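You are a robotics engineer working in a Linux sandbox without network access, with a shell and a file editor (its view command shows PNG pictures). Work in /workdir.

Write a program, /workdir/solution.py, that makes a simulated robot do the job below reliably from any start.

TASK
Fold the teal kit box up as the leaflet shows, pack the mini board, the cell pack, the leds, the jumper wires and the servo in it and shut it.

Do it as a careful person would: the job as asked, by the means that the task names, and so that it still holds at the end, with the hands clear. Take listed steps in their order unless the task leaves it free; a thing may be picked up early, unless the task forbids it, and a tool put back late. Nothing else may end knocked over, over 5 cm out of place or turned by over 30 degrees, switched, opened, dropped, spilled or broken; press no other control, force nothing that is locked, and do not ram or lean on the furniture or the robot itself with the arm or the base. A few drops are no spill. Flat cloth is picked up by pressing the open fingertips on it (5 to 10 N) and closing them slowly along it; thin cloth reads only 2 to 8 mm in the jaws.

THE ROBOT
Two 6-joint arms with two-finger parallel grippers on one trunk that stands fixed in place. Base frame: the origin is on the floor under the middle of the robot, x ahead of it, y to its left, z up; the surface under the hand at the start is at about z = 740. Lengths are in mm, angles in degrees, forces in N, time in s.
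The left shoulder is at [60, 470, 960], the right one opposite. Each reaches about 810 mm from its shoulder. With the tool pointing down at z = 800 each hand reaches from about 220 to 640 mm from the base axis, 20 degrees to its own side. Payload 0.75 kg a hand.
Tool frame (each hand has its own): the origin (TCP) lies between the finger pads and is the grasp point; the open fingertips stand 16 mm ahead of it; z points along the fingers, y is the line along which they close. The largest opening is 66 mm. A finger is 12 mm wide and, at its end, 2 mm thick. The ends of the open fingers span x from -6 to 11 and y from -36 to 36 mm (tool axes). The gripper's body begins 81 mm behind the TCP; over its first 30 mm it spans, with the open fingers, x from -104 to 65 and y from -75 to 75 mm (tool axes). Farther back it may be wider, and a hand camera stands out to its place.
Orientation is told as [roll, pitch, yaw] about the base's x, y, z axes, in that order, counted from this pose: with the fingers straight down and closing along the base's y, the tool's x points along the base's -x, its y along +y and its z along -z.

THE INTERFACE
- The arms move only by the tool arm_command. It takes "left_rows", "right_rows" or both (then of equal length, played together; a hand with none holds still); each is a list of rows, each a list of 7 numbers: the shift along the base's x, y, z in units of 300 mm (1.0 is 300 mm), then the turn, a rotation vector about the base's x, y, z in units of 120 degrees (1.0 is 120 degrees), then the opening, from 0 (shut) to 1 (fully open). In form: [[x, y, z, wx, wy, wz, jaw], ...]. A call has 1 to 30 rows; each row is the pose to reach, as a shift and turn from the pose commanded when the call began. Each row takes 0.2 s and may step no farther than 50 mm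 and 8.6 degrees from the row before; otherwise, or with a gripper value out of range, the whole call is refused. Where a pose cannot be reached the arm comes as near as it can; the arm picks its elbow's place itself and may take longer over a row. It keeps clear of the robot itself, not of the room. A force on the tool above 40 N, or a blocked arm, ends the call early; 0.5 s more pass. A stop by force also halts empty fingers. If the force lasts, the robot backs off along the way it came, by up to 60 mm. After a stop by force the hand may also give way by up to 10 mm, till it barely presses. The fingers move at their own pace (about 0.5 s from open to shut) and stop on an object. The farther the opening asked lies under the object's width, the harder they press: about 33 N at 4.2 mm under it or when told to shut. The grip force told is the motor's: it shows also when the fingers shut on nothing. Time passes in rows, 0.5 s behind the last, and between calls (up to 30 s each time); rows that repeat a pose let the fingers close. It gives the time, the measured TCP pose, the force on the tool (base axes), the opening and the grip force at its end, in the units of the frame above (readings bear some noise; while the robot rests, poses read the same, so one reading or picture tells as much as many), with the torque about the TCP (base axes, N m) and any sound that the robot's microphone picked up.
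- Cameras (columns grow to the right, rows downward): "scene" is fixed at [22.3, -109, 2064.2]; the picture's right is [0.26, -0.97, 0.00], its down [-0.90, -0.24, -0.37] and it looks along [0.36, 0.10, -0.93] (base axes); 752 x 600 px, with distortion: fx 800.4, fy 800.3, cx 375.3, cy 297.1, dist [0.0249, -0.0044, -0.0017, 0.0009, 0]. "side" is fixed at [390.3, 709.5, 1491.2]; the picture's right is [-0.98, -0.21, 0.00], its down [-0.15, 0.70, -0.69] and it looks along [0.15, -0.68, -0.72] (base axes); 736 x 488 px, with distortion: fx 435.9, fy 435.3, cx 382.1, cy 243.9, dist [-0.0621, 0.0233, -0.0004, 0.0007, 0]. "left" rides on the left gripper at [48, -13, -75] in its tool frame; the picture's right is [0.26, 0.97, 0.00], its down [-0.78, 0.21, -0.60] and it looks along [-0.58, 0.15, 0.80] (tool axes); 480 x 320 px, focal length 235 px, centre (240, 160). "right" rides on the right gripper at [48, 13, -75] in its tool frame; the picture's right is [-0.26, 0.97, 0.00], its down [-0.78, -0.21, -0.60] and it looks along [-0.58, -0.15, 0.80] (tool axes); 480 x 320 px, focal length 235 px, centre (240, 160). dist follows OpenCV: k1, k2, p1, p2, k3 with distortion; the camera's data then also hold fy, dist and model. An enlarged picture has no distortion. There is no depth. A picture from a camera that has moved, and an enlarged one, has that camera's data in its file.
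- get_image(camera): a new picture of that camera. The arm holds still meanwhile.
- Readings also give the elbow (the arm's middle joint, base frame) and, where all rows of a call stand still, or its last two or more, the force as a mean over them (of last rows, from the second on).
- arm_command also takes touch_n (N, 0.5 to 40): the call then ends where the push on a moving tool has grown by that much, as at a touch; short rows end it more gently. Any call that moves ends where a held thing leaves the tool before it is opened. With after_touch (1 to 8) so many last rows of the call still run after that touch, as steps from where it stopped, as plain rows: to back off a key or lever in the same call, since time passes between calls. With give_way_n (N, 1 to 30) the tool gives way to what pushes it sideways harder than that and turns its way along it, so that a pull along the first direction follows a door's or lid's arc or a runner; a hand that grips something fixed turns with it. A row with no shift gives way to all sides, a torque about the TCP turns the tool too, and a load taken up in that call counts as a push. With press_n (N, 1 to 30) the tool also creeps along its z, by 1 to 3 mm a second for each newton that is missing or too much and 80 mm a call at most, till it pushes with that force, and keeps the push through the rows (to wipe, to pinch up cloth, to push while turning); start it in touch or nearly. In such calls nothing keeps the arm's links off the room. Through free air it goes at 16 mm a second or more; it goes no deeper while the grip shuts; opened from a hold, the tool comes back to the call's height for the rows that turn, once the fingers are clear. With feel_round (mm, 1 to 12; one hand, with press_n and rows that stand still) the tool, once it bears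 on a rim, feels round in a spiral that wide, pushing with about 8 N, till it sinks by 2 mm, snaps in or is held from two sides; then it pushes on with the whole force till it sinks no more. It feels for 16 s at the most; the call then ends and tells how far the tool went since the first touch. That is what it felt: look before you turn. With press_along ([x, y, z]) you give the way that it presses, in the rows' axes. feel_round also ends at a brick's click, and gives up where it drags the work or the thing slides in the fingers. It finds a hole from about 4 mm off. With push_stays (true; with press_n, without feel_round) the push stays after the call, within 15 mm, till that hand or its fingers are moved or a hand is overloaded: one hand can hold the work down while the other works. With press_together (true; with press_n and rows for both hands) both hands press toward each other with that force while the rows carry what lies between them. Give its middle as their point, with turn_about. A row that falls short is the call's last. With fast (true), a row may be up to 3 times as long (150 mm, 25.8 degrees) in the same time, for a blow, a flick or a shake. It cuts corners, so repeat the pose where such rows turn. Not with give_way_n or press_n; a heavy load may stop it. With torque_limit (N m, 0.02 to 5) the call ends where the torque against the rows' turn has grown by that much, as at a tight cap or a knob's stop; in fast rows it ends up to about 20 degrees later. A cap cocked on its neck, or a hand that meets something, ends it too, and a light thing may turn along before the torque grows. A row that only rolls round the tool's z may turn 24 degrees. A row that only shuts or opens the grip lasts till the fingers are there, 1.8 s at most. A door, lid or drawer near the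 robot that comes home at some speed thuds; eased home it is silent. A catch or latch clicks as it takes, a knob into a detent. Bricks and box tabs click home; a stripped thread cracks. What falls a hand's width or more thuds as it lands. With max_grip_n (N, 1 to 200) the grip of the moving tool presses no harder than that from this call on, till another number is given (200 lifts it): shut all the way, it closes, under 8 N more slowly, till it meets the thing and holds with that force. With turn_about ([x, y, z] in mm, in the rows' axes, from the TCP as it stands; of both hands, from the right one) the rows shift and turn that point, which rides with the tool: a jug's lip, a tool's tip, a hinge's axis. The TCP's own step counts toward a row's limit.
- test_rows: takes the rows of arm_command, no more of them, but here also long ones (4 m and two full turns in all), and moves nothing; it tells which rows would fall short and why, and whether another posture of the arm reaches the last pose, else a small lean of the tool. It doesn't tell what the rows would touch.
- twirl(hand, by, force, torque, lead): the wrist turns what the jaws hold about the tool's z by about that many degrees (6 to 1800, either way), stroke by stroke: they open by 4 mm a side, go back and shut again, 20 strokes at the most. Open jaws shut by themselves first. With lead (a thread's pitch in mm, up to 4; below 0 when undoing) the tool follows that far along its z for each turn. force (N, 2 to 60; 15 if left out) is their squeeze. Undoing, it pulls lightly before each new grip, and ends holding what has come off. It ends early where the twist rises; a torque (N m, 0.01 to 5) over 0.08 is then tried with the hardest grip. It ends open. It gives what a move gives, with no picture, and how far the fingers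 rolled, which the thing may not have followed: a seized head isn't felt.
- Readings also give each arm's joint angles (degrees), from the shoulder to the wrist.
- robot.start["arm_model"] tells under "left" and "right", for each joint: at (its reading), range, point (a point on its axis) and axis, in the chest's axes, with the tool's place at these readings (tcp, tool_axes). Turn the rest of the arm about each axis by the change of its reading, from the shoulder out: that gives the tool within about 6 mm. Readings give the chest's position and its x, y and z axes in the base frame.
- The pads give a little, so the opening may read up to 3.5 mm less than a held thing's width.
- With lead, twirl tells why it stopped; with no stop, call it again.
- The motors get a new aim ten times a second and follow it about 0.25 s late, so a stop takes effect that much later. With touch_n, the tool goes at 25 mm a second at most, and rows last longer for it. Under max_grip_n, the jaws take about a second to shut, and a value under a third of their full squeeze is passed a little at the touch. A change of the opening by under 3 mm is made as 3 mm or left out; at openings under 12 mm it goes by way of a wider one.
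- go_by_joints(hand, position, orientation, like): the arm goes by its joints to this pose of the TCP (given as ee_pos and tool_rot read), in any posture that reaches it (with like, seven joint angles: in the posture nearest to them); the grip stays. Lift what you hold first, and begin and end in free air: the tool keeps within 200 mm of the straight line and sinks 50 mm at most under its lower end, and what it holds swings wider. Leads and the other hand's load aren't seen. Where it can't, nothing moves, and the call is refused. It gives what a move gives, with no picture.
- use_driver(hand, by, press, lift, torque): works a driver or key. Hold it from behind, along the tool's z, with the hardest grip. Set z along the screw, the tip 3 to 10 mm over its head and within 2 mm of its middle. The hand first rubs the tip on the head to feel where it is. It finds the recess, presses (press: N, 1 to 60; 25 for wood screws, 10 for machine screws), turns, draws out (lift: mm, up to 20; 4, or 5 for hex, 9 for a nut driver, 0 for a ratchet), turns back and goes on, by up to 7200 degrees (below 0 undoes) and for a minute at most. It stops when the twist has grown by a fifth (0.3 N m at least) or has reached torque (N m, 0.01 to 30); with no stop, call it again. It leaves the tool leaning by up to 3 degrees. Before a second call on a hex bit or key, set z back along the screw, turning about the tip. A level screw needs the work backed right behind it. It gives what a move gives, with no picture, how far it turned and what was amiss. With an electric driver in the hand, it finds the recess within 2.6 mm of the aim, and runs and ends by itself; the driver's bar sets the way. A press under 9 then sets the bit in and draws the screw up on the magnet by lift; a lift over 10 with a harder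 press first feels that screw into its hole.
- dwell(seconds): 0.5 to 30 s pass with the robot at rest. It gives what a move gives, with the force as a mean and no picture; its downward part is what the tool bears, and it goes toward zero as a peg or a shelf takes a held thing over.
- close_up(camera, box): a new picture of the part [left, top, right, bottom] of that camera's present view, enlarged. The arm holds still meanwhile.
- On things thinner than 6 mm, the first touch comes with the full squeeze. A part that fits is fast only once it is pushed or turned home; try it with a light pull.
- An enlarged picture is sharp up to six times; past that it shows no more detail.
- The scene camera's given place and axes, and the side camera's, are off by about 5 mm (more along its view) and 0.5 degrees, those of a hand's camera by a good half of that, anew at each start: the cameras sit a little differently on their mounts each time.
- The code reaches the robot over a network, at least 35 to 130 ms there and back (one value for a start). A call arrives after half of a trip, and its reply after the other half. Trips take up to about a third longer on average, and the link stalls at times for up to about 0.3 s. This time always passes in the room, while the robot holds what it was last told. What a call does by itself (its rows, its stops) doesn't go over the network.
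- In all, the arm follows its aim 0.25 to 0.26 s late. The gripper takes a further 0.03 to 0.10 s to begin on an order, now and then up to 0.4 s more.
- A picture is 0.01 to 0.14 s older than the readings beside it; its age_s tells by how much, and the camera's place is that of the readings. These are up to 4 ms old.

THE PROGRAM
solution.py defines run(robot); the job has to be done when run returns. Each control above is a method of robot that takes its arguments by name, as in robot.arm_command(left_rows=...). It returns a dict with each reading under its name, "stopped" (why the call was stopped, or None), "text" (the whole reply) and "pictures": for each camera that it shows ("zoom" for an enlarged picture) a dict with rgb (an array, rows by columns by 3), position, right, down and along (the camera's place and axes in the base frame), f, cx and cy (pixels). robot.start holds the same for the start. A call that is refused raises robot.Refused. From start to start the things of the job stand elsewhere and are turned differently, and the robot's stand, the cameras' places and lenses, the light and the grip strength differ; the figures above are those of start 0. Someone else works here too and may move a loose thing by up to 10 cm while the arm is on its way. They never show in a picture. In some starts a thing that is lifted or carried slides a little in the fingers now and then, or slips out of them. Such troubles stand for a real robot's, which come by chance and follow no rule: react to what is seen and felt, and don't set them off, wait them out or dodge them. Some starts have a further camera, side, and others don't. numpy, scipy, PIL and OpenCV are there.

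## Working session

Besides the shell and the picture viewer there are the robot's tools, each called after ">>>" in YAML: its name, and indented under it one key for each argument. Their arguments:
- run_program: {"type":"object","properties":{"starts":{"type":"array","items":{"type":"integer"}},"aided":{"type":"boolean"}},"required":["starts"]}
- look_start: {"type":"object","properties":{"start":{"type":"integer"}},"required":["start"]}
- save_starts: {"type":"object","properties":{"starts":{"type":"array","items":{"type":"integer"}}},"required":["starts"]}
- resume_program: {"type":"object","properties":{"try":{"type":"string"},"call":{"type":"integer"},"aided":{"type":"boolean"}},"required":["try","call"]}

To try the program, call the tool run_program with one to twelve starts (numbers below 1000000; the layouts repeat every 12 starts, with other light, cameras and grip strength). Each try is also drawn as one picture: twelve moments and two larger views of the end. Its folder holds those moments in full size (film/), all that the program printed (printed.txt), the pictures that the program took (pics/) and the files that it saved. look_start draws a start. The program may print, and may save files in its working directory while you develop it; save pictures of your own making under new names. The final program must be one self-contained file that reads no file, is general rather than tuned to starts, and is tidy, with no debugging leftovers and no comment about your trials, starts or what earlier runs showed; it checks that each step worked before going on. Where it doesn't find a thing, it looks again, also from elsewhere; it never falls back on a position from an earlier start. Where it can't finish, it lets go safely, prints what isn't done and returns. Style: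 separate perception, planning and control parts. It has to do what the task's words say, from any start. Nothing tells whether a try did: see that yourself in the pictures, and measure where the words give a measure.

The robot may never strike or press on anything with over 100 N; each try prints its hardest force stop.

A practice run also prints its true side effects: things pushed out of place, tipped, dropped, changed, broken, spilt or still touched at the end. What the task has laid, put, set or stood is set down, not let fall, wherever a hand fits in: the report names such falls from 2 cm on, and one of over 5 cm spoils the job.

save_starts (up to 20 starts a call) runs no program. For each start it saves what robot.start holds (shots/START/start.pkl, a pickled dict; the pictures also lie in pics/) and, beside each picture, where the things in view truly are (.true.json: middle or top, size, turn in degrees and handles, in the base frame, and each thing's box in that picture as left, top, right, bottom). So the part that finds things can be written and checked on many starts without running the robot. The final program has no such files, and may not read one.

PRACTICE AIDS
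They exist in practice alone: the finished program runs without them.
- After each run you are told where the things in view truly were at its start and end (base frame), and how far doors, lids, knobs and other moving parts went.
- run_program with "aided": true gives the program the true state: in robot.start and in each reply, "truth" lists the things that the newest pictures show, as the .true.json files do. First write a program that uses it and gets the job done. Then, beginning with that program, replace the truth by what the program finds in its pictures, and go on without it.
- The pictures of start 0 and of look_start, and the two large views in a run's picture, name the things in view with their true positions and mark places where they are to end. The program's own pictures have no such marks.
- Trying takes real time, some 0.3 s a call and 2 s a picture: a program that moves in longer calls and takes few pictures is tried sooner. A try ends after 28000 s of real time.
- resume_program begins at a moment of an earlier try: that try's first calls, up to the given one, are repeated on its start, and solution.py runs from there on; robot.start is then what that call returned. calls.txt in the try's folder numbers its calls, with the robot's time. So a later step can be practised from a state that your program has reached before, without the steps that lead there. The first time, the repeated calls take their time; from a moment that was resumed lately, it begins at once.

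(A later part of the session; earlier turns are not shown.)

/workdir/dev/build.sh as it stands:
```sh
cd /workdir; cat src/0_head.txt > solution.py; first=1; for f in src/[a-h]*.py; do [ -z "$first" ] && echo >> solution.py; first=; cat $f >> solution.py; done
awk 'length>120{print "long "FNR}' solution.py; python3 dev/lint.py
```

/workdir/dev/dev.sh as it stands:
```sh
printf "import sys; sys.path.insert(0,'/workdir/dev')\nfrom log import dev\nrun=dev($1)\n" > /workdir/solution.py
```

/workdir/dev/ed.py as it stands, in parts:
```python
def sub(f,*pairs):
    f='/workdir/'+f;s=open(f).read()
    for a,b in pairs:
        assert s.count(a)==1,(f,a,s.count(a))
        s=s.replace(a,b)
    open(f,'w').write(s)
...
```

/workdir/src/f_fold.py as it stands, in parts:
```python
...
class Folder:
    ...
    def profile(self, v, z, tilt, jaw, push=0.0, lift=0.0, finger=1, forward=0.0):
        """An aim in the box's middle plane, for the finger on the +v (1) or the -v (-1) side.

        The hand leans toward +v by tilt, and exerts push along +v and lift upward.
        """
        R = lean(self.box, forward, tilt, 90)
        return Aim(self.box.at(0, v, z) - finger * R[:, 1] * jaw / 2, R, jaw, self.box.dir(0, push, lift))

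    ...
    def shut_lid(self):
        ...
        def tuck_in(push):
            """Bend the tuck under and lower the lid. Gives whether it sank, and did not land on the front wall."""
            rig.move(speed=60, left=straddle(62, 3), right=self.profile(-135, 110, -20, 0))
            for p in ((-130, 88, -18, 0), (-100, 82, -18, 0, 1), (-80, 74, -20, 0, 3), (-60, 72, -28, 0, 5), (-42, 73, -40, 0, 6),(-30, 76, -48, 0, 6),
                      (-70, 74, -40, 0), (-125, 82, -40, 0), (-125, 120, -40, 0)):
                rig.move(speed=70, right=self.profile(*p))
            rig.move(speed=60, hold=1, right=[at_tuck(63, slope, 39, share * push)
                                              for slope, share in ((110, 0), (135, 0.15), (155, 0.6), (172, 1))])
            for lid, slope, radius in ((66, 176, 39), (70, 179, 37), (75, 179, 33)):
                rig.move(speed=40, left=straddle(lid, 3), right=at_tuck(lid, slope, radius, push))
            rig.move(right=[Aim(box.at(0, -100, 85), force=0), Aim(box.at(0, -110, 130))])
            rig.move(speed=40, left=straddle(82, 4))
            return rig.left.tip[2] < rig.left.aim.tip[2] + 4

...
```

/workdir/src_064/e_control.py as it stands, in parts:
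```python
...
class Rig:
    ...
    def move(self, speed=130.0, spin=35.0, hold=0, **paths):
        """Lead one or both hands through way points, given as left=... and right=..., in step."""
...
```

```bash
cd /workdir && python3 - <<'E'
import sys
sys.path.insert(0,'dev')
from ed import *
sub('src/f_fold.py',
("""            for p in ((-130, 88, -18, 0), (-100, 82, -18, 0, 1), (-80, 74, -20, 0, 3), (-60, 72, -28, 0, 5), (-42, 73, -40, 0, 6),(-30, 76, -48, 0, 6),
                      (-70, 74, -40, 0), (-125, 82, -40, 0), (-125, 120, -40, 0)):
                rig.move(speed=70, right=self.profile(*p))
""","""            overbend = ((-130, 88, -18, 0), (-100, 82, -18, 0, 1), (-80, 74, -20, 0, 3), (-60, 72, -28, 0, 5),
                        (-42, 73, -40, 0, 6), (-42, 73, -40, 0, 6), (-70, 74, -40, 0), (-125, 82, -40, 0),
                        (-125, 120, -40, 0))
            rig.move(speed=70, right=[self.profile(*p) for p in overbend])      # so that it springs back less
"""))
E
sh dev/dev.sh; cat solution.py; sh dev/build.sh; sh dev/dev.sh
```

```text
import sys; sys.path.insert(0,'/workdir/dev')
from log import dev
run=dev()
unused run
lines 2147
```

>>> run_program:
  starts: [300,301,308,309,314,315,316,317,318,319,322,323]
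  aided: true

```text
start 300: the program ran to its end; ended at 939 s after 603 calls; force stops 0; side effects: none; picture: runs/070_start300/film.png
truly, at the start (base frame, mm): teal kit box middle [443.0, 68.0, 741.0], turned 9.0 degrees; mini board middle [384.0, -216.0, 748.0], turned -107.0 degrees; teal kit box inside top [443.0, 70.0, 743.0], turned 9.0 degrees; cell pack middle [647.0, -316.0, 748.0], turned -90.0 degrees; leds middle [450.0, -325.0, 748.0], turned -126.0 degrees; jumper wires middle [676.0, -205.0, 748.0], turned 17.0 degrees; servo middle [485.0, -204.0, 749.0], turned 90.0 degrees; teal kit box left side middle [324.0, 50.0, 741.0], turned to 0.0 degrees (shut 90.0, open 0.0); teal kit box left back ear middle [308.0, 156.0, 741.0], turned to 0.0 degrees (shut 90.0, open 0.0); teal kit box left front ear middle [340.0, -56.0, 741.0], turned to -0.0 degrees (shut 90.0, open 0.0); teal kit box back wall middle [426.0, 178.0, 741.0], turned to -0.0 degrees (shut 90.0, open 0.0); teal kit box front wall middle [460.0, -41.0, 741.0], turned to -0.0 degrees (shut 90.0, open 0.0); teal kit box wall top middle [465.0, -73.0, 741.0], turned to -0.0 degrees (shut 90.0, open 0.0); teal kit box left lid wing middle [302.0, 269.0, 741.0], turned to 0.0 degrees (shut 90.0, open 0.0); teal kit box inner wall middle [470.0, -105.0, 741.0], turned to -0.0 degrees (shut 90.0, open 0.0); teal kit box right side middle [562.0, 87.0, 741.0], turned to -0.0 degrees (shut 90.0, open 0.0)
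truly, at the end (base frame, mm): teal kit box middle [407.0, -129.0, 741.0], turned 1.0 degrees; mini board middle [367.0, -98.0, 751.0], turned 90.0 degrees; teal kit box inside top [407.0, -128.0, 743.0], turned 1.0 degrees; cell pack middle [455.0, -158.0, 751.0], turned -90.0 degrees; leds middle [408.0, -166.0, 751.0], turned -89.0 degrees; jumper wires middle [419.0, -98.0, 751.0], turned 91.0 degrees; servo middle [364.0, -166.0, 752.0], turned -89.0 degrees; green keycap middle [395.0, 542.0, 746.0], turned -88.0 degrees; purple keycap middle [395.0, 492.0, 746.0], turned -92.0 degrees; white keycap middle [447.0, 543.0, 746.0], turned -96.0 degrees; orange keycap middle [395.0, 443.0, 746.0], turned -87.0 degrees; blue keycap middle [447.0, 493.0, 746.0], turned -94.0 degrees; red keycap middle [447.0, 443.0, 746.0], turned -90.0 degrees; pink keycap middle [499.0, 542.0, 746.0], turned -89.0 degrees; yellow keycap middle [499.0, 493.0, 746.0], turned -83.0 degrees; keypad case middle [495.0, 663.0, 757.0], turned -90.0 degrees
truly, parts that move: teal kit box left side turns from 90 (shut) to 0 (open) degrees: 0 at the start, 0 to 161.7 on the way, 89.6 at the end; teal kit box left back ear turns from 90 (shut) to 0 (open) degrees: 0 at the start, -78.8 to 168.9 on the way, 89.5 at the end; teal kit box left front ear turns from 90 (shut) to 0 (open) degrees: -0 at the start, -77 to 166.3 on the way, 89.6 at the end; teal kit box back wall turns from 90 (shut) to 0 (open) degrees: -0 at the start, -0.1 to 90.4 on the way, 87.9 at the end; teal kit box front wall turns from 90 (shut) to 0 (open) degrees: -0 at the start, -0 to 90.4 on the way, 89.5 at the end; teal kit box wall top turns from 90 (shut) to 0 (open) degrees: -0 at the start, -0.2 to 98.1 on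 the way, 88.6 at the end; teal kit box left lid wing turns from 90 (shut) to 0 (open) degrees: 0 at the start, -0.4 to 171.3 on the way, 88.2 at the end; teal kit box inner wall turns from 90 (shut) to 0 (open) degrees: -0 at the start, -0.9 to 108.5 on the way, 90.7 at the end

start 301: the program ran to its end; ended at 975 s after 620 calls; force stops 0; side effects: none; picture: runs/070_start301/film.png
truly, at the start (base frame, mm): teal kit box middle [393.0, 57.0, 741.0], turned 0.0 degrees; mini board middle [374.0, -249.0, 748.0], turned 89.0 degrees; teal kit box inside top [393.0, 58.0, 743.0], turned 0.0 degrees; cell pack middle [541.0, -192.0, 748.0], turned -86.0 degrees; leds middle [306.0, -263.0, 748.0], turned -120.0 degrees; jumper wires middle [489.0, -269.0, 748.0], turned -23.0 degrees; servo middle [565.0, -290.0, 749.0], turned 101.0 degrees; teal kit box left side middle [272.0, 58.0, 741.0], turned to 0.0 degrees (shut 90.0, open 0.0); teal kit box left front ear middle [271.0, -50.0, 741.0], turned to -0.0 degrees (shut 90.0, open 0.0); teal kit box left back ear middle [273.0, 165.0, 741.0], turned to 0.0 degrees (shut 90.0, open 0.0); teal kit box front wall middle [392.0, -54.0, 741.0], turned to -0.0 degrees (shut 90.0, open 0.0); teal kit box back wall middle [394.0, 168.0, 741.0], turned to -0.0 degrees (shut 90.0, open 0.0); teal kit box wall top middle [392.0, -86.0, 741.0], turned to -0.0 degrees (shut 90.0, open 0.0); teal kit box inner wall middle [391.0, -118.0, 741.0], turned to -0.0 degrees (shut 90.0, open 0.0); teal kit box right side middle [513.0, 56.0, 741.0], turned to -0.0 degrees (shut 90.0, open 0.0); teal kit box left lid wing middle [285.0, 277.0, 741.0], turned to 0.0 degrees (shut 90.0, open 0.0)
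truly, at the end (base frame, mm): teal kit box middle [390.0, 14.0, 741.0], turned 2.0 degrees; mini board middle [394.0, -270.0, 748.0], turned 0.0 degrees; teal kit box inside top [390.0, 15.0, 743.0], turned 2.0 degrees; cell pack middle [553.0, -223.0, 748.0], turned 180.0 degrees; leds middle [302.0, -262.0, 748.0], turned -180.0 degrees; jumper wires middle [489.0, -269.0, 748.0], turned -23.0 degrees; servo middle [565.0, -290.0, 749.0], turned 101.0 degrees; green keycap middle [295.0, 542.0, 746.0], turned -88.0 degrees; white keycap middle [347.0, 543.0, 746.0], turned -96.0 degrees; purple keycap middle [295.0, 492.0, 746.0], turned -92.0 degrees; blue keycap middle [347.0, 493.0, 746.0], turned -94.0 degrees; pink keycap middle [399.0, 542.0, 746.0], turned -89.0 degrees; orange keycap middle [295.0, 443.0, 746.0], turned -87.0 degrees; yellow keycap middle [399.0, 493.0, 746.0], turned -83.0 degrees; red keycap middle [347.0, 443.0, 746.0], turned -90.0 degrees; keypad case middle [395.0, 663.0, 757.0], turned -90.0 degrees
truly, parts that move: teal kit box left side turns from 90 (shut) to 0 (open) degrees: 0 at the start, 0 to 161.6 on the way, 86.3 at the end; teal kit box left front ear turns from 90 (shut) to 0 (open) degrees: -0 at the start, -78.6 to 167.9 on the way, 89.3 at the end; teal kit box left back ear turns from 90 (shut) to 0 (open) degrees: 0 at the start, -78.5 to 166.3 on the way, 86.2 at the end; teal kit box front wall turns from 90 (shut) to 0 (open) degrees: -0 at the start, -0 to 90.5 on the way, 49.7 at the end; teal kit box back wall turns from 90 (shut) to 0 (open) degrees: -0 at the start, -0.1 to 0.5 on the way, 0 at the end; teal kit box wall top turns from 90 (shut) to 0 (open) degrees: -0 at the start, -0.2 to 60.1 on the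 way, 33.7 at the end; teal kit box inner wall turns from 90 (shut) to 0 (open) degrees: -0 at the start, -0 to 125.5 on the way, 72 at the end; teal kit box right side turns from 90 (shut) to 0 (open) degrees: -0 at the start, -0 to 161.2 on the way, 87.8 at the end

start 308: the program ran to its end; ended at 947 s after 646 calls; force stops 0; side effects: none; picture: runs/070_start308/film.png
truly, at the start (base frame, mm): teal kit box middle [399.0, 109.0, 741.0], turned -5.0 degrees; mini board middle [374.0, -278.0, 748.0], turned 172.0 degrees; teal kit box inside top [399.0, 111.0, 743.0], turned -5.0 degrees; cell pack middle [507.0, -140.0, 748.0], turned 19.0 degrees; leds middle [584.0, -275.0, 748.0], turned -5.0 degrees; jumper wires middle [325.0, -191.0, 748.0], turned -91.0 degrees; servo middle [650.0, -153.0, 749.0], turned -31.0 degrees; teal kit box left front ear middle [269.0, 12.0, 741.0], turned to -0.0 degrees (shut 90.0, open 0.0); teal kit box left side middle [278.0, 119.0, 741.0], turned to 0.0 degrees (shut 90.0, open 0.0); teal kit box front wall middle [389.0, -1.0, 741.0], turned to -0.0 degrees (shut 90.0, open 0.0); teal kit box wall top middle [386.0, -34.0, 741.0], turned to -0.0 degrees (shut 90.0, open 0.0); teal kit box inner wall middle [384.0, -65.0, 741.0], turned to -0.0 degrees (shut 90.0, open 0.0); teal kit box left back ear middle [288.0, 226.0, 741.0], turned to 0.0 degrees (shut 90.0, open 0.0); teal kit box back wall middle [408.0, 219.0, 741.0], turned to -0.0 degrees (shut 90.0, open 0.0); teal kit box right front ear middle [510.0, -8.0, 741.0], turned to -0.0 degrees (shut 90.0, open 0.0); teal kit box right side middle [519.0, 99.0, 741.0], turned to -0.0 degrees (shut 90.0, open 0.0)
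truly, at the end (base frame, mm): teal kit box middle [412.0, -120.0, 741.0], turned 1.0 degrees; mini board middle [371.0, -86.0, 751.0], turned 91.0 degrees; teal kit box inside top [412.0, -118.0, 743.0], turned 1.0 degrees; cell pack middle [456.0, -155.0, 751.0], turned 91.0 degrees; leds middle [416.0, -153.0, 751.0], turned -88.0 degrees; jumper wires middle [421.0, -90.0, 751.0], turned -89.0 degrees; servo middle [369.0, -159.0, 752.0], turned -89.0 degrees; purple keycap middle [345.0, 542.0, 746.0], turned -92.0 degrees; green keycap middle [345.0, 592.0, 746.0], turned -88.0 degrees; orange keycap middle [345.0, 492.0, 746.0], turned -87.0 degrees; blue keycap middle [397.0, 542.0, 746.0], turned -94.0 degrees; white keycap middle [397.0, 592.0, 746.0], turned -96.0 degrees; red keycap middle [397.0, 492.0, 746.0], turned -90.0 degrees; yellow keycap middle [449.0, 542.0, 746.0], turned -83.0 degrees; pink keycap middle [449.0, 592.0, 746.0], turned -89.0 degrees; keypad case middle [445.0, 712.0, 757.0], turned -90.0 degrees
truly, parts that move: teal kit box left front ear turns from 90 (shut) to 0 (open) degrees: -0 at the start, -78.1 to 166.5 on the way, 89.6 at the end; teal kit box left side turns from 90 (shut) to 0 (open) degrees: 0 at the start, 0 to 161.8 on the way, 89.6 at the end; teal kit box front wall turns from 90 (shut) to 0 (open) degrees: -0 at the start, -0 to 90.5 on the way, 89.5 at the end; teal kit box wall top turns from 90 (shut) to 0 (open) degrees: -0 at the start, -0.1 to 98.1 on the way, 88.8 at the end; teal kit box inner wall turns from 90 (shut) to 0 (open) degrees: -0 at the start, -0 to 110.6 on the way, 90.4 at the end; teal kit box left back ear turns from 90 (shut) to 0 (open) degrees: 0 at the start, -78.8 to 170.1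 on the way, 89.5 at the end; teal kit box back wall turns from 90 (shut) to 0 (open) degrees: -0 at the start, -0.1 to 90.5 on the way, 87.9 at the end; teal kit box right front ear turns from 90 (shut) to 0 (open) degrees: -0 at the start, -78.2 to 166.5 on the way, 89.6 at the end

start 309: the program ran to its end; ended at 927 s after 602 calls; force stops 0; side effects: none; picture: runs/070_start309/film.png
truly, at the start (base frame, mm): teal kit box middle [397.0, 6.0, 741.0], turned 20.0 degrees; mini board middle [438.0, -372.0, 748.0], turned -51.0 degrees; teal kit box inside top [396.0, 7.0, 743.0], turned 20.0 degrees; cell pack middle [437.0, -278.0, 748.0], turned -85.0 degrees; leds middle [303.0, -343.0, 748.0], turned 69.0 degrees; jumper wires middle [544.0, -240.0, 748.0], turned -45.0 degrees; servo middle [314.0, -211.0, 749.0], turned -50.0 degrees; teal kit box left side middle [283.0, -35.0, 741.0], turned to 0.0 degrees (shut 90.0, open 0.0); teal kit box left back ear middle [247.0, 66.0, 741.0], turned to 0.0 degrees (shut 90.0, open 0.0); teal kit box left front ear middle [320.0, -136.0, 741.0], turned to -0.0 degrees (shut 90.0, open 0.0); teal kit box back wall middle [359.0, 110.0, 741.0], turned to -0.0 degrees (shut 90.0, open 0.0); teal kit box front wall middle [434.0, -98.0, 741.0], turned to -0.0 degrees (shut 90.0, open 0.0); teal kit box left lid wing middle [219.0, 175.0, 741.0], turned to 0.0 degrees (shut 90.0, open 0.0); teal kit box wall top middle [445.0, -129.0, 741.0], turned to -0.0 degrees (shut 90.0, open 0.0); teal kit box lid middle [323.0, 209.0, 741.0], turned to -0.0 degrees (shut 90.0, open 0.0); teal kit box inner wall middle [456.0, -159.0, 741.0], turned to -0.0 degrees (shut 90.0, open 0.0)
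truly, at the end (base frame, mm): teal kit box middle [383.0, 12.0, 741.0], turned 1.0 degrees; mini board middle [438.0, -372.0, 748.0], turned -51.0 degrees; teal kit box inside top [383.0, 14.0, 743.0], turned 1.0 degrees; cell pack middle [437.0, -278.0, 748.0], turned -85.0 degrees; leds middle [303.0, -343.0, 748.0], turned 69.0 degrees; jumper wires middle [541.0, -244.0, 748.0], turned -90.0 degrees; servo middle [308.0, -266.0, 749.0], turned 180.0 degrees; green keycap middle [345.0, 492.0, 746.0], turned -88.0 degrees; white keycap middle [397.0, 492.0, 746.0], turned -96.0 degrees; purple keycap middle [345.0, 442.0, 746.0], turned -92.0 degrees; keypad case middle [445.0, 612.0, 757.0], turned -90.0 degrees; blue keycap middle [397.0, 442.0, 746.0], turned -94.0 degrees; pink keycap middle [449.0, 492.0, 746.0], turned -89.0 degrees; orange keycap middle [345.0, 392.0, 746.0], turned -87.0 degrees; yellow keycap middle [449.0, 442.0, 746.0], turned -83.0 degrees; red keycap middle [397.0, 392.0, 746.0], turned -90.0 degrees
truly, parts that move: teal kit box left side turns from 90 (shut) to 0 (open) degrees: 0 at the start, 0 to 161.5 on the way, 88.4 at the end; teal kit box left back ear turns from 90 (shut) to 0 (open) degrees: 0 at the start, -78.4 to 166.5 on the way, 85.3 at the end; teal kit box left front ear turns from 90 (shut) to 0 (open) degrees: -0 at the start, -78 to 166.7 on the way, 86 at the end; teal kit box back wall turns from 90 (shut) to 0 (open) degrees: -0 at the start, -0.1 to 0.4 on the way, 0 at the end; teal kit box front wall turns from 90 (shut) to 0 (open) degrees: -0 at the start, -0.1 to 90.5 on the way, 48.1 at the end; teal kit box left lid wing turns from 90 (shut) to 0 (open) degrees: 0 at the start, 0 to 0.3 on the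 way, 0.2 at the end; teal kit box wall top turns from 90 (shut) to 0 (open) degrees: -0 at the start, -0.2 to 60.1 on the way, 33.7 at the end; teal kit box lid turns from 90 (shut) to 0 (open) degrees: -0 at the start, -0.3 to 0.1 on the way, -0 at the end

start 314: the program ran to its end; ended at 1018 s after 647 calls; force stops 1, the hardest at 40 N; side effects: none; picture: runs/070_start314/film.png
truly, at the start (base frame, mm): teal kit box middle [349.0, 37.0, 741.0], turned -27.0 degrees; mini board middle [294.0, -330.0, 748.0], turned -123.0 degrees; teal kit box inside top [349.0, 39.0, 743.0], turned -27.0 degrees; cell pack middle [311.0, -251.0, 748.0], turned 6.0 degrees; leds middle [389.0, -262.0, 748.0], turned -54.0 degrees; jumper wires middle [439.0, -334.0, 748.0], turned 14.0 degrees; servo middle [602.0, -218.0, 749.0], turned -34.0 degrees; teal kit box front wall middle [299.0, -62.0, 741.0], turned to -0.0 degrees (shut 90.0, open 0.0); teal kit box right side middle [456.0, -17.0, 741.0], turned to -0.0 degrees (shut 90.0, open 0.0); teal kit box back wall middle [398.0, 136.0, 741.0], turned to -0.0 degrees (shut 90.0, open 0.0); teal kit box left side middle [241.0, 91.0, 741.0], turned to 0.0 degrees (shut 90.0, open 0.0); teal kit box wall top middle [284.0, -91.0, 741.0], turned to -0.0 degrees (shut 90.0, open 0.0); teal kit box right front ear middle [408.0, -113.0, 741.0], turned to -0.0 degrees (shut 90.0, open 0.0); teal kit box left front ear middle [193.0, -5.0, 741.0], turned to -0.0 degrees (shut 90.0, open 0.0); teal kit box inner wall middle [270.0, -119.0, 741.0], turned to -0.0 degrees (shut 90.0, open 0.0); teal kit box right back ear middle [505.0, 79.0, 741.0], turned to 0.0 degrees (shut 90.0, open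 0.0)
truly, at the end (base frame, mm): teal kit box middle [401.0, -121.0, 741.0], turned 1.0 degrees; mini board middle [357.0, -88.0, 751.0], turned -88.0 degrees; teal kit box inside top [401.0, -119.0, 743.0], turned 1.0 degrees; cell pack middle [446.0, -149.0, 751.0], turned 90.0 degrees; leds middle [410.0, -154.0, 751.0], turned 91.0 degrees; jumper wires middle [408.0, -89.0, 751.0], turned 92.0 degrees; green keycap middle [295.0, 542.0, 746.0], turned -88.0 degrees; white keycap middle [347.0, 542.0, 746.0], turned -96.0 degrees; purple keycap middle [295.0, 492.0, 746.0], turned -92.0 degrees; blue keycap middle [347.0, 492.0, 746.0], turned -94.0 degrees; pink keycap middle [399.0, 542.0, 746.0], turned -89.0 degrees; yellow keycap middle [399.0, 492.0, 746.0], turned -83.0 degrees; orange keycap middle [295.0, 442.0, 746.0], turned -87.0 degrees; red keycap middle [347.0, 442.0, 746.0], turned -90.0 degrees; keypad case middle [395.0, 662.0, 757.0], turned -90.0 degrees; brass knob middle [465.0, 522.0, 748.0], turned -90.0 degrees
truly, parts that move: teal kit box front wall turns from 90 (shut) to 0 (open) degrees: -0 at the start, -0.1 to 90.4 on the way, 89.5 at the end; teal kit box right side turns from 90 (shut) to 0 (open) degrees: -0 at the start, -0 to 161.5 on the way, 89.6 at the end; teal kit box back wall turns from 90 (shut) to 0 (open) degrees: -0 at the start, -0.1 to 90.4 on the way, 87.9 at the end; teal kit box left side turns from 90 (shut) to 0 (open) degrees: 0 at the start, 0 to 161.1 on the way, 89.6 at the end; teal kit box wall top turns from 90 (shut) to 0 (open) degrees: -0 at the start, -0.1 to 97.8 on the way, 89.2 at the end; teal kit box right front ear turns from 90 (shut) to 0 (open) degrees: -0 at the start, -78.5 to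 167 on the way, 89.6 at the end; teal kit box left front ear turns from 90 (shut) to 0 (open) degrees: -0 at the start, -75.9 to 166.3 on the way, 89.6 at the end; teal kit box inner wall turns from 90 (shut) to 0 (open) degrees: -0 at the start, -0 to 111.1 on the way, 90 at the end

start 315: the program ran to its end; ended at 955 s after 607 calls; force stops 0; side effects: none; picture: runs/070_start315/film.png
truly, at the start (base frame, mm): teal kit box middle [418.0, -10.0, 741.0], turned 15.0 degrees; mini board middle [305.0, -261.0, 748.0], turned -114.0 degrees; teal kit box inside top [418.0, -9.0, 743.0], turned 15.0 degrees; cell pack middle [378.0, -361.0, 748.0], turned 47.0 degrees; leds middle [527.0, -285.0, 748.0], turned 68.0 degrees; jumper wires middle [276.0, -380.0, 748.0], turned -96.0 degrees; servo middle [467.0, -368.0, 749.0], turned 82.0 degrees; teal kit box left side middle [301.0, -40.0, 741.0], turned to 0.0 degrees (shut 90.0, open 0.0); teal kit box left back ear middle [275.0, 64.0, 741.0], turned to 0.0 degrees (shut 90.0, open 0.0); teal kit box left front ear middle [329.0, -145.0, 741.0], turned to -0.0 degrees (shut 90.0, open 0.0); teal kit box back wall middle [390.0, 97.0, 741.0], turned to -0.0 degrees (shut 90.0, open 0.0); teal kit box left lid wing middle [257.0, 175.0, 741.0], turned to 0.0 degrees (shut 90.0, open 0.0); teal kit box front wall middle [446.0, -117.0, 741.0], turned to -0.0 degrees (shut 90.0, open 0.0); teal kit box wall top middle [454.0, -149.0, 741.0], turned to -0.0 degrees (shut 90.0, open 0.0); teal kit box lid middle [364.0, 199.0, 741.0], turned to 0.0 degrees (shut 90.0, open 0.0); teal kit box inner wall middle [462.0, -180.0, 741.0], turned to -0.0 degrees (shut 90.0, open 0.0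)
truly, at the end (base frame, mm): teal kit box middle [409.0, -124.0, 741.0], turned 0.0 degrees; mini board middle [371.0, -91.0, 751.0], turned -89.0 degrees; teal kit box inside top [409.0, -122.0, 743.0], turned 0.0 degrees; cell pack middle [455.0, -155.0, 751.0], turned 91.0 degrees; leds middle [410.0, -161.0, 751.0], turned 90.0 degrees; jumper wires middle [419.0, -93.0, 751.0], turned -90.0 degrees; servo middle [364.0, -161.0, 752.0], turned 90.0 degrees; keypad case middle [395.0, 562.0, 757.0], turned -90.0 degrees; green keycap middle [295.0, 442.0, 746.0], turned -88.0 degrees; white keycap middle [347.0, 442.0, 746.0], turned -96.0 degrees; pink keycap middle [399.0, 442.0, 746.0], turned -89.0 degrees; purple keycap middle [295.0, 392.0, 746.0], turned -92.0 degrees; switch holder middle [345.0, 737.0, 747.0], turned -90.0 degrees; blue keycap middle [347.0, 392.0, 746.0], turned -94.0 degrees; yellow keycap middle [399.0, 392.0, 746.0], turned -83.0 degrees; brass knob middle [465.0, 422.0, 748.0], turned -90.0 degrees
truly, parts that move: teal kit box left side turns from 90 (shut) to 0 (open) degrees: 0 at the start, 0 to 161.8 on the way, 89.8 at the end; teal kit box left back ear turns from 90 (shut) to 0 (open) degrees: 0 at the start, -78.9 to 165.7 on the way, 89.5 at the end; teal kit box left front ear turns from 90 (shut) to 0 (open) degrees: -0 at the start, -76 to 165.4 on the way, 89.6 at the end; teal kit box back wall turns from 90 (shut) to 0 (open) degrees: -0 at the start, -0.2 to 90.4 on the way, 88.3 at the end; teal kit box left lid wing turns from 90 (shut) to 0 (open) degrees: 0 at the start, 0 to 172 on the way, 89 at the end; teal kit box front wall turns from 90 (shut) to 0 (open) degrees: -0 at the start, -0 to 90.4 on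 the way, 89.5 at the end; teal kit box wall top turns from 90 (shut) to 0 (open) degrees: -0 at the start, -0.2 to 97.6 on the way, 88.9 at the end; teal kit box lid turns from 90 (shut) to 0 (open) degrees: 0 at the start, -0.1 to 94.1 on the way, 94.1 at the end

start 316: the program ran to its end; ended at 1057 s after 677 calls; force stops 0; side effects: none; picture: runs/070_start316/film.png
truly, at the start (base frame, mm): teal kit box middle [438.0, 108.0, 741.0], turned 13.0 degrees; mini board middle [393.0, -211.0, 748.0], turned -26.0 degrees; teal kit box inside top [437.0, 110.0, 743.0], turned 13.0 degrees; cell pack middle [513.0, -192.0, 748.0], turned -170.0 degrees; leds middle [639.0, -224.0, 748.0], turned 82.0 degrees; jumper wires middle [629.0, -72.0, 748.0], turned -138.0 degrees; servo middle [306.0, -224.0, 749.0], turned -157.0 degrees; teal kit box left side middle [320.0, 81.0, 741.0], turned to 0.0 degrees (shut 90.0, open 0.0); teal kit box left front ear middle [346.0, -24.0, 741.0], turned to -0.0 degrees (shut 90.0, open 0.0); teal kit box left back ear middle [296.0, 185.0, 741.0], turned to 0.0 degrees (shut 90.0, open 0.0); teal kit box front wall middle [463.0, 1.0, 741.0], turned to -0.0 degrees (shut 90.0, open 0.0); teal kit box back wall middle [412.0, 216.0, 741.0], turned to -0.0 degrees (shut 90.0, open 0.0); teal kit box wall top middle [471.0, -31.0, 741.0], turned to -0.0 degrees (shut 90.0, open 0.0); teal kit box inner wall middle [478.0, -62.0, 741.0], turned to -0.0 degrees (shut 90.0, open 0.0); teal kit box right side middle [555.0, 136.0, 741.0], turned to -0.0 degrees (shut 90.0, open 0.0); teal kit box left lid wing middle [281.0, 297.0, 741.0], turned to 0.0 degrees (shut 90.0, open 0.0)
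truly, at the end (base frame, mm): teal kit box middle [404.0, -135.0, 741.0], turned 1.0 degrees; mini board middle [364.0, -107.0, 751.0], turned -89.0 degrees; teal kit box inside top [404.0, -133.0, 743.0], turned 1.0 degrees; cell pack middle [448.0, -166.0, 751.0], turned -89.0 degrees; leds middle [404.0, -172.0, 751.0], turned 91.0 degrees; jumper wires middle [412.0, -107.0, 751.0], turned 91.0 degrees; servo middle [358.0, -178.0, 752.0], turned 90.0 degrees; purple keycap middle [345.0, 542.0, 746.0], turned -92.0 degrees; green keycap middle [345.0, 592.0, 746.0], turned -88.0 degrees; orange keycap middle [345.0, 492.0, 746.0], turned -87.0 degrees; blue keycap middle [397.0, 542.0, 746.0], turned -94.0 degrees; white keycap middle [397.0, 592.0, 746.0], turned -96.0 degrees; red keycap middle [397.0, 492.0, 746.0], turned -90.0 degrees; yellow keycap middle [449.0, 542.0, 746.0], turned -83.0 degrees; pink keycap middle [449.0, 592.0, 746.0], turned -89.0 degrees; keypad case middle [445.0, 712.0, 757.0], turned -90.0 degrees
truly, parts that move: teal kit box left side turns from 90 (shut) to 0 (open) degrees: 0 at the start, 0 to 160.6 on the way, 89.6 at the end; teal kit box left front ear turns from 90 (shut) to 0 (open) degrees: -0 at the start, -73.8 to 165.6 on the way, 89.6 at the end; teal kit box left back ear turns from 90 (shut) to 0 (open) degrees: 0 at the start, -75 to 165.5 on the way, 89.5 at the end; teal kit box front wall turns from 90 (shut) to 0 (open) degrees: -0 at the start, -0 to 90.5 on the way, 89.5 at the end; teal kit box back wall turns from 90 (shut) to 0 (open) degrees: -0 at the start, -0.2 to 90.4 on the way, 87.9 at the end; teal kit box wall top turns from 90 (shut) to 0 (open) degrees: -0 at the start, -0.1 to 98.3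 on the way, 88.5 at the end; teal kit box inner wall turns from 90 (shut) to 0 (open) degrees: -0 at the start, -0 to 109.4 on the way, 90.8 at the end; teal kit box right side turns from 90 (shut) to 0 (open) degrees: -0 at the start, -0 to 161.6 on the way, 89.6 at the end

start 317: the program ran to its end; ended at 941 s after 609 calls; force stops 0; side effects: none; picture: runs/070_start317/film.png
truly, at the start (base frame, mm): teal kit box middle [484.0, 54.0, 741.0], turned -9.0 degrees; mini board middle [351.0, -266.0, 748.0], turned 45.0 degrees; teal kit box inside top [485.0, 56.0, 743.0], turned -9.0 degrees; cell pack middle [464.0, -201.0, 748.0], turned 157.0 degrees; leds middle [620.0, -281.0, 748.0], turned 96.0 degrees; jumper wires middle [469.0, -364.0, 748.0], turned 36.0 degrees; servo middle [512.0, -283.0, 749.0], turned -125.0 degrees; teal kit box left front ear middle [349.0, -34.0, 741.0], turned to -0.0 degrees (shut 90.0, open 0.0); teal kit box left side middle [365.0, 73.0, 741.0], turned to 0.0 degrees (shut 90.0, open 0.0); teal kit box front wall middle [468.0, -55.0, 741.0], turned to -0.0 degrees (shut 90.0, open 0.0); teal kit box wall top middle [463.0, -87.0, 741.0], turned to -0.0 degrees (shut 90.0, open 0.0); teal kit box inner wall middle [458.0, -119.0, 741.0], turned to -0.0 degrees (shut 90.0, open 0.0); teal kit box left back ear middle [381.0, 179.0, 741.0], turned to 0.0 degrees (shut 90.0, open 0.0); teal kit box back wall middle [501.0, 164.0, 741.0], turned to -0.0 degrees (shut 90.0, open 0.0); teal kit box right front ear middle [587.0, -70.0, 741.0], turned to -0.0 degrees (shut 90.0, open 0.0); teal kit box right side middle [604.0, 36.0, 741.0], turned to -0.0 degrees (shut 90.0, open 0.0)
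truly, at the end (base frame, mm): teal kit box middle [384.0, 10.0, 741.0], turned 0.0 degrees; mini board middle [351.0, -273.0, 748.0], turned 0.0 degrees; teal kit box inside top [384.0, 12.0, 743.0], turned 0.0 degrees; cell pack middle [448.0, -285.0, 748.0], turned 89.0 degrees; leds middle [620.0, -281.0, 748.0], turned 96.0 degrees; jumper wires middle [469.0, -364.0, 748.0], turned 36.0 degrees; servo middle [512.0, -283.0, 749.0], turned -125.0 degrees; green keycap middle [345.0, 492.0, 746.0], turned -88.0 degrees; white keycap middle [397.0, 493.0, 746.0], turned -96.0 degrees; purple keycap middle [345.0, 442.0, 746.0], turned -92.0 degrees; blue keycap middle [397.0, 443.0, 746.0], turned -94.0 degrees; pink keycap middle [449.0, 492.0, 746.0], turned -89.0 degrees; orange keycap middle [345.0, 393.0, 746.0], turned -87.0 degrees; yellow keycap middle [449.0, 443.0, 746.0], turned -83.0 degrees; red keycap middle [397.0, 393.0, 746.0], turned -90.0 degrees; brass knob middle [515.0, 472.0, 748.0], turned -90.0 degrees
truly, parts that move: teal kit box left front ear turns from 90 (shut) to 0 (open) degrees: -0 at the start, -78.1 to 166.4 on the way, 86.2 at the end; teal kit box left side turns from 90 (shut) to 0 (open) degrees: 0 at the start, 0 to 161.6 on the way, 86.8 at the end; teal kit box front wall turns from 90 (shut) to 0 (open) degrees: -0 at the start, -0 to 90.5 on the way, 50.1 at the end; teal kit box wall top turns from 90 (shut) to 0 (open) degrees: -0 at the start, -0.2 to 60.3 on the way, 33.8 at the end; teal kit box inner wall turns from 90 (shut) to 0 (open) degrees: -0 at the start, -0.1 to 124.3 on the way, 72.1 at the end; teal kit box left back ear turns from 90 (shut) to 0 (open) degrees: 0 at the start, -78.9 to 165.6 on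 the way, 85.7 at the end; teal kit box back wall turns from 90 (shut) to 0 (open) degrees: -0 at the start, -0 to 0.4 on the way, 0.3 at the end; teal kit box right front ear turns from 90 (shut) to 0 (open) degrees: -0 at the start, -78.8 to 166.2 on the way, 86.5 at the end

start 318: the program ran to its end; ended at 939 s after 621 calls; force stops 1, the hardest at 40 N; side effects: none; picture: runs/070_start318/film.png
truly, at the start (base frame, mm): teal kit box middle [460.0, 51.0, 741.0], turned -7.0 degrees; mini board middle [296.0, -380.0, 748.0], turned -113.0 degrees; teal kit box inside top [460.0, 53.0, 743.0], turned -7.0 degrees; cell pack middle [621.0, -249.0, 748.0], turned -58.0 degrees; leds middle [452.0, -369.0, 748.0], turned 60.0 degrees; jumper wires middle [614.0, -359.0, 748.0], turned -109.0 degrees; servo middle [320.0, -274.0, 749.0], turned 125.0 degrees; teal kit box left front ear middle [328.0, -42.0, 741.0], turned to -0.0 degrees (shut 90.0, open 0.0); teal kit box left side middle [340.0, 65.0, 741.0], turned to 0.0 degrees (shut 90.0, open 0.0); teal kit box front wall middle [447.0, -59.0, 741.0], turned to -0.0 degrees (shut 90.0, open 0.0); teal kit box wall top middle [443.0, -91.0, 741.0], turned to -0.0 degrees (shut 90.0, open 0.0); teal kit box inner wall middle [440.0, -123.0, 741.0], turned to -0.0 degrees (shut 90.0, open 0.0); teal kit box left back ear middle [353.0, 172.0, 741.0], turned to 0.0 degrees (shut 90.0, open 0.0); teal kit box back wall middle [473.0, 161.0, 741.0], turned to -0.0 degrees (shut 90.0, open 0.0); teal kit box right front ear middle [567.0, -70.0, 741.0], turned to -0.0 degrees (shut 90.0, open 0.0); teal kit box right side middle [580.0, 37.0, 741.0], turned to -0.0 degrees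 (shut 90.0, open 0.0)
truly, at the end (base frame, mm): teal kit box middle [412.0, -126.0, 741.0], turned 0.0 degrees; mini board middle [372.0, -96.0, 751.0], turned -89.0 degrees; teal kit box inside top [412.0, -125.0, 743.0], turned 0.0 degrees; cell pack middle [456.0, -160.0, 751.0], turned -90.0 degrees; leds middle [411.0, -162.0, 751.0], turned 88.0 degrees; jumper wires middle [424.0, -92.0, 751.0], turned -90.0 degrees; servo middle [368.0, -163.0, 752.0], turned 89.0 degrees; green keycap middle [345.0, 492.0, 746.0], turned -88.0 degrees; white keycap middle [397.0, 492.0, 746.0], turned -96.0 degrees; purple keycap middle [345.0, 442.0, 746.0], turned -92.0 degrees; keypad case middle [445.0, 612.0, 757.0], turned -90.0 degrees; blue keycap middle [397.0, 442.0, 746.0], turned -94.0 degrees; pink keycap middle [449.0, 492.0, 746.0], turned -89.0 degrees; orange keycap middle [345.0, 392.0, 746.0], turned -87.0 degrees; yellow keycap middle [449.0, 442.0, 746.0], turned -83.0 degrees; red keycap middle [397.0, 392.0, 746.0], turned -90.0 degrees
truly, parts that move: teal kit box left front ear turns from 90 (shut) to 0 (open) degrees: -0 at the start, -76.5 to 170 on the way, 89.6 at the end; teal kit box left side turns from 90 (shut) to 0 (open) degrees: 0 at the start, 0 to 161.2 on the way, 90.4 at the end; teal kit box front wall turns from 90 (shut) to 0 (open) degrees: -0 at the start, -0 to 90.4 on the way, 89.5 at the end; teal kit box wall top turns from 90 (shut) to 0 (open) degrees: -0 at the start, -0.2 to 97.9 on the way, 89 at the end; teal kit box inner wall turns from 90 (shut) to 0 (open) degrees: -0 at the start, -0 to 108.1 on the way, 90.3 at the end; teal kit box left back ear turns from 90 (shut) to 0 (open) degrees: 0 at the start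, -76.5 to 165.5 on the way, 89.5 at the end; teal kit box back wall turns from 90 (shut) to 0 (open) degrees: -0 at the start, -0.2 to 90.4 on the way, 87.9 at the end; teal kit box right front ear turns from 90 (shut) to 0 (open) degrees: -0 at the start, -76.8 to 169.6 on the way, 89.6 at the end

start 319: the program ran to its end; ended at 941 s after 603 calls; force stops 1, the hardest at 40 N; side effects: none; picture: runs/070_start319/film.png
truly, at the start (base frame, mm): teal kit box middle [408.0, 71.0, 741.0], turned -17.0 degrees; mini board middle [266.0, -293.0, 748.0], turned -140.0 degrees; teal kit box inside top [409.0, 73.0, 743.0], turned -17.0 degrees; cell pack middle [355.0, -231.0, 748.0], turned -18.0 degrees; leds middle [535.0, -279.0, 748.0], turned 28.0 degrees; jumper wires middle [507.0, -176.0, 748.0], turned 33.0 degrees; servo middle [459.0, -353.0, 749.0], turned 84.0 degrees; teal kit box front wall middle [376.0, -35.0, 741.0], turned to -0.0 degrees (shut 90.0, open 0.0); teal kit box wall top middle [367.0, -66.0, 741.0], turned to -0.0 degrees (shut 90.0, open 0.0); teal kit box left front ear middle [262.0, 2.0, 741.0], turned to -0.0 degrees (shut 90.0, open 0.0); teal kit box left side middle [293.0, 106.0, 741.0], turned to 0.0 degrees (shut 90.0, open 0.0); teal kit box inner wall middle [358.0, -97.0, 741.0], turned to -0.0 degrees (shut 90.0, open 0.0); teal kit box right front ear middle [493.0, -67.0, 741.0], turned to -0.0 degrees (shut 90.0, open 0.0); teal kit box right side middle [524.0, 36.0, 741.0], turned to -0.0 degrees (shut 90.0, open 0.0); teal kit box back wall middle [440.0, 177.0, 741.0], turned to -0.0 degrees (shut 90.0, open 0.0); teal kit box left back ear middle [324.0, 209.0, 741.0],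 turned to 0.0 degrees (shut 90.0, open 0.0)
truly, at the end (base frame, mm): teal kit box middle [401.0, -134.0, 741.0], turned 0.0 degrees; mini board middle [360.0, -105.0, 751.0], turned -90.0 degrees; teal kit box inside top [401.0, -133.0, 743.0], turned 0.0 degrees; cell pack middle [449.0, -168.0, 751.0], turned -90.0 degrees; leds middle [405.0, -169.0, 751.0], turned 91.0 degrees; jumper wires middle [409.0, -102.0, 751.0], turned 90.0 degrees; servo middle [358.0, -172.0, 752.0], turned 90.0 degrees; green keycap middle [295.0, 542.0, 746.0], turned -88.0 degrees; white keycap middle [347.0, 542.0, 746.0], turned -96.0 degrees; purple keycap middle [295.0, 492.0, 746.0], turned -92.0 degrees; blue keycap middle [347.0, 492.0, 746.0], turned -94.0 degrees; pink keycap middle [399.0, 542.0, 746.0], turned -89.0 degrees; keypad case middle [395.0, 662.0, 757.0], turned -90.0 degrees; yellow keycap middle [399.0, 492.0, 746.0], turned -83.0 degrees; orange keycap middle [295.0, 442.0, 746.0], turned -87.0 degrees; red keycap middle [347.0, 442.0, 746.0], turned -90.0 degrees
truly, parts that move: teal kit box front wall turns from 90 (shut) to 0 (open) degrees: -0 at the start, -0 to 90.4 on the way, 89.5 at the end; teal kit box wall top turns from 90 (shut) to 0 (open) degrees: -0 at the start, -0.1 to 97.8 on the way, 88.6 at the end; teal kit box left front ear turns from 90 (shut) to 0 (open) degrees: -0 at the start, -74.6 to 166 on the way, 89.6 at the end; teal kit box left side turns from 90 (shut) to 0 (open) degrees: 0 at the start, 0 to 160.6 on the way, 89.8 at the end; teal kit box inner wall turns from 90 (shut) to 0 (open) degrees: -0 at the start, -0.2 to 110.3 on the way, 90.7 at the end; teal kit box right front ear turns from 90 (shut) to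 0 (open) degrees: -0 at the start, -78.8 to 166.8 on the way, 89.6 at the end; teal kit box right side turns from 90 (shut) to 0 (open) degrees: -0 at the start, -0 to 161.8 on the way, 89.6 at the end; teal kit box back wall turns from 90 (shut) to 0 (open) degrees: -0 at the start, -0.1 to 90.4 on the way, 87.9 at the end

start 322: the program ran to its end; ended at 885 s after 592 calls; force stops 1, the hardest at 40 N; side effects: none; picture: runs/070_start322/film.png
truly, at the start (base frame, mm): teal kit box middle [412.0, 95.0, 741.0], turned -18.0 degrees; mini board middle [283.0, -230.0, 748.0], turned 164.0 degrees; teal kit box inside top [413.0, 96.0, 743.0], turned -18.0 degrees; cell pack middle [422.0, -317.0, 748.0], turned 13.0 degrees; leds middle [617.0, -209.0, 748.0], turned -172.0 degrees; jumper wires middle [460.0, -176.0, 748.0], turned -87.0 degrees; servo middle [513.0, -286.0, 749.0], turned 89.0 degrees; teal kit box front wall middle [378.0, -11.0, 741.0], turned to -0.0 degrees (shut 90.0, open 0.0); teal kit box wall top middle [368.0, -41.0, 741.0], turned to -0.0 degrees (shut 90.0, open 0.0); teal kit box left front ear middle [264.0, 30.0, 741.0], turned to -0.0 degrees (shut 90.0, open 0.0); teal kit box inner wall middle [358.0, -72.0, 741.0], turned to -0.0 degrees (shut 90.0, open 0.0); teal kit box left side middle [297.0, 132.0, 741.0], turned to 0.0 degrees (shut 90.0, open 0.0); teal kit box right front ear middle [493.0, -45.0, 741.0], turned to -0.0 degrees (shut 90.0, open 0.0); teal kit box right side middle [527.0, 57.0, 741.0], turned to -0.0 degrees (shut 90.0, open 0.0); teal kit box back wall middle [446.0, 200.0, 741.0], turned to -0.0 degrees (shut 90.0, open 0.0); teal kit box left back ear middle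 [331.0, 235.0, 741.0], turned to 0.0 degrees (shut 90.0, open 0.0)
truly, at the end (base frame, mm): teal kit box middle [413.0, -126.0, 741.0], turned 1.0 degrees; mini board middle [377.0, -93.0, 751.0], turned -88.0 degrees; teal kit box inside top [413.0, -124.0, 743.0], turned 1.0 degrees; cell pack middle [467.0, -152.0, 751.0], turned 93.0 degrees; leds middle [422.0, -158.0, 751.0], turned -89.0 degrees; jumper wires middle [428.0, -89.0, 751.0], turned -89.0 degrees; servo middle [374.0, -159.0, 752.0], turned 90.0 degrees; white keycap middle [347.0, 543.0, 746.0], turned -96.0 degrees; purple keycap middle [295.0, 492.0, 746.0], turned -92.0 degrees; blue keycap middle [347.0, 493.0, 746.0], turned -94.0 degrees; pink keycap middle [399.0, 542.0, 746.0], turned -89.0 degrees; orange keycap middle [295.0, 443.0, 746.0], turned -87.0 degrees; yellow keycap middle [399.0, 493.0, 746.0], turned -83.0 degrees; red keycap middle [347.0, 443.0, 746.0], turned -90.0 degrees; keypad case middle [395.0, 663.0, 757.0], turned -90.0 degrees; brass knob middle [465.0, 522.0, 748.0], turned -90.0 degrees
truly, parts that move: teal kit box front wall turns from 90 (shut) to 0 (open) degrees: -0 at the start, -0.1 to 90.4 on the way, 89.5 at the end; teal kit box wall top turns from 90 (shut) to 0 (open) degrees: -0 at the start, -0.1 to 97.1 on the way, 88.4 at the end; teal kit box left front ear turns from 90 (shut) to 0 (open) degrees: -0 at the start, -75.8 to 168.7 on the way, 89.6 at the end; teal kit box inner wall turns from 90 (shut) to 0 (open) degrees: -0 at the start, -0 to 108 on the way, 90.9 at the end; teal kit box left side turns from 90 (shut) to 0 (open) degrees: 0 at the start, 0 to 160.9 on the way, 89.6 at the end; teal kit box right front ear turns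 from 90 (shut) to 0 (open) degrees: -0 at the start, -78.9 to 168.8 on the way, 89.6 at the end; teal kit box right side turns from 90 (shut) to 0 (open) degrees: -0 at the start, -0 to 161.9 on the way, 89.6 at the end; teal kit box back wall turns from 90 (shut) to 0 (open) degrees: -0 at the start, -0.1 to 90.4 on the way, 87.9 at the end

start 323: the program ran to its end; ended at 990 s after 620 calls; force stops 0; side effects: none; picture: runs/070_start323/film.png
truly, at the start (base frame, mm): teal kit box middle [472.0, 147.0, 741.0], turned -18.0 degrees; mini board middle [519.0, -233.0, 748.0], turned 2.0 degrees; teal kit box inside top [473.0, 148.0, 743.0], turned -18.0 degrees; cell pack middle [499.0, -135.0, 748.0], turned 92.0 degrees; leds middle [392.0, -205.0, 748.0], turned 14.0 degrees; jumper wires middle [671.0, -125.0, 748.0], turned 53.0 degrees; servo middle [617.0, -213.0, 749.0], turned 166.0 degrees; teal kit box inner wall middle [417.0, -19.0, 741.0], turned to -0.0 degrees (shut 90.0, open 0.0); teal kit box left front ear middle [324.0, 83.0, 741.0], turned to -0.0 degrees (shut 90.0, open 0.0); teal kit box wall top middle [427.0, 11.0, 741.0], turned to -0.0 degrees (shut 90.0, open 0.0); teal kit box left side middle [358.0, 185.0, 741.0], turned to 0.0 degrees (shut 90.0, open 0.0); teal kit box front wall middle [437.0, 42.0, 741.0], turned to -0.0 degrees (shut 90.0, open 0.0); teal kit box right front ear middle [553.0, 7.0, 741.0], turned to -0.0 degrees (shut 90.0, open 0.0); teal kit box left back ear middle [392.0, 287.0, 741.0], turned to 0.0 degrees (shut 90.0, open 0.0); teal kit box back wall middle [508.0, 252.0, 741.0], turned to -0.0 degrees (shut 90.0, open 0.0); teal kit box right side middle [587.0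, 109.0, 741.0], turned to -0.0 degrees (shut 90.0, open 0.0)
truly, at the end (base frame, mm): teal kit box middle [395.0, -128.0, 741.0], turned 0.0 degrees; mini board middle [355.0, -96.0, 751.0], turned 90.0 degrees; teal kit box inside top [395.0, -127.0, 743.0], turned 0.0 degrees; cell pack middle [440.0, -158.0, 751.0], turned -90.0 degrees; leds middle [399.0, -165.0, 751.0], turned -90.0 degrees; jumper wires middle [405.0, -94.0, 751.0], turned 91.0 degrees; servo middle [351.0, -165.0, 752.0], turned 91.0 degrees; purple keycap middle [395.0, 542.0, 746.0], turned -92.0 degrees; orange keycap middle [395.0, 492.0, 746.0], turned -87.0 degrees; blue keycap middle [447.0, 542.0, 746.0], turned -94.0 degrees; white keycap middle [447.0, 592.0, 746.0], turned -96.0 degrees; red keycap middle [447.0, 492.0, 746.0], turned -90.0 degrees; yellow keycap middle [499.0, 542.0, 746.0], turned -83.0 degrees; pink keycap middle [499.0, 592.0, 746.0], turned -89.0 degrees; keypad case middle [495.0, 712.0, 757.0], turned -90.0 degrees; brass knob middle [565.0, 572.0, 748.0], turned -90.0 degrees
truly, parts that move: teal kit box inner wall turns from 90 (shut) to 0 (open) degrees: -0 at the start, -0 to 109.7 on the way, 90.7 at the end; teal kit box left front ear turns from 90 (shut) to 0 (open) degrees: -0 at the start, -77.3 to 166.2 on the way, 89.6 at the end; teal kit box wall top turns from 90 (shut) to 0 (open) degrees: -0 at the start, -0.1 to 97.8 on the way, 88.6 at the end; teal kit box left side turns from 90 (shut) to 0 (open) degrees: 0 at the start, 0 to 161.6 on the way, 89.7 at the end; teal kit box front wall turns from 90 (shut) to 0 (open) degrees: -0 at the start, -0.1 to 90.4 on the way, 89.5 at the end; teal kit box right front ear turns from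 90 (shut) to 0 (open) degrees: -0 at the start, -78.8 to 166.7 on the way, 89.6 at the end; teal kit box left back ear turns from 90 (shut) to 0 (open) degrees: 0 at the start, -78.8 to 164.9 on the way, 89.5 at the end; teal kit box back wall turns from 90 (shut) to 0 (open) degrees: -0 at the start, -0.1 to 90.4 on the way, 88.4 at the end
```

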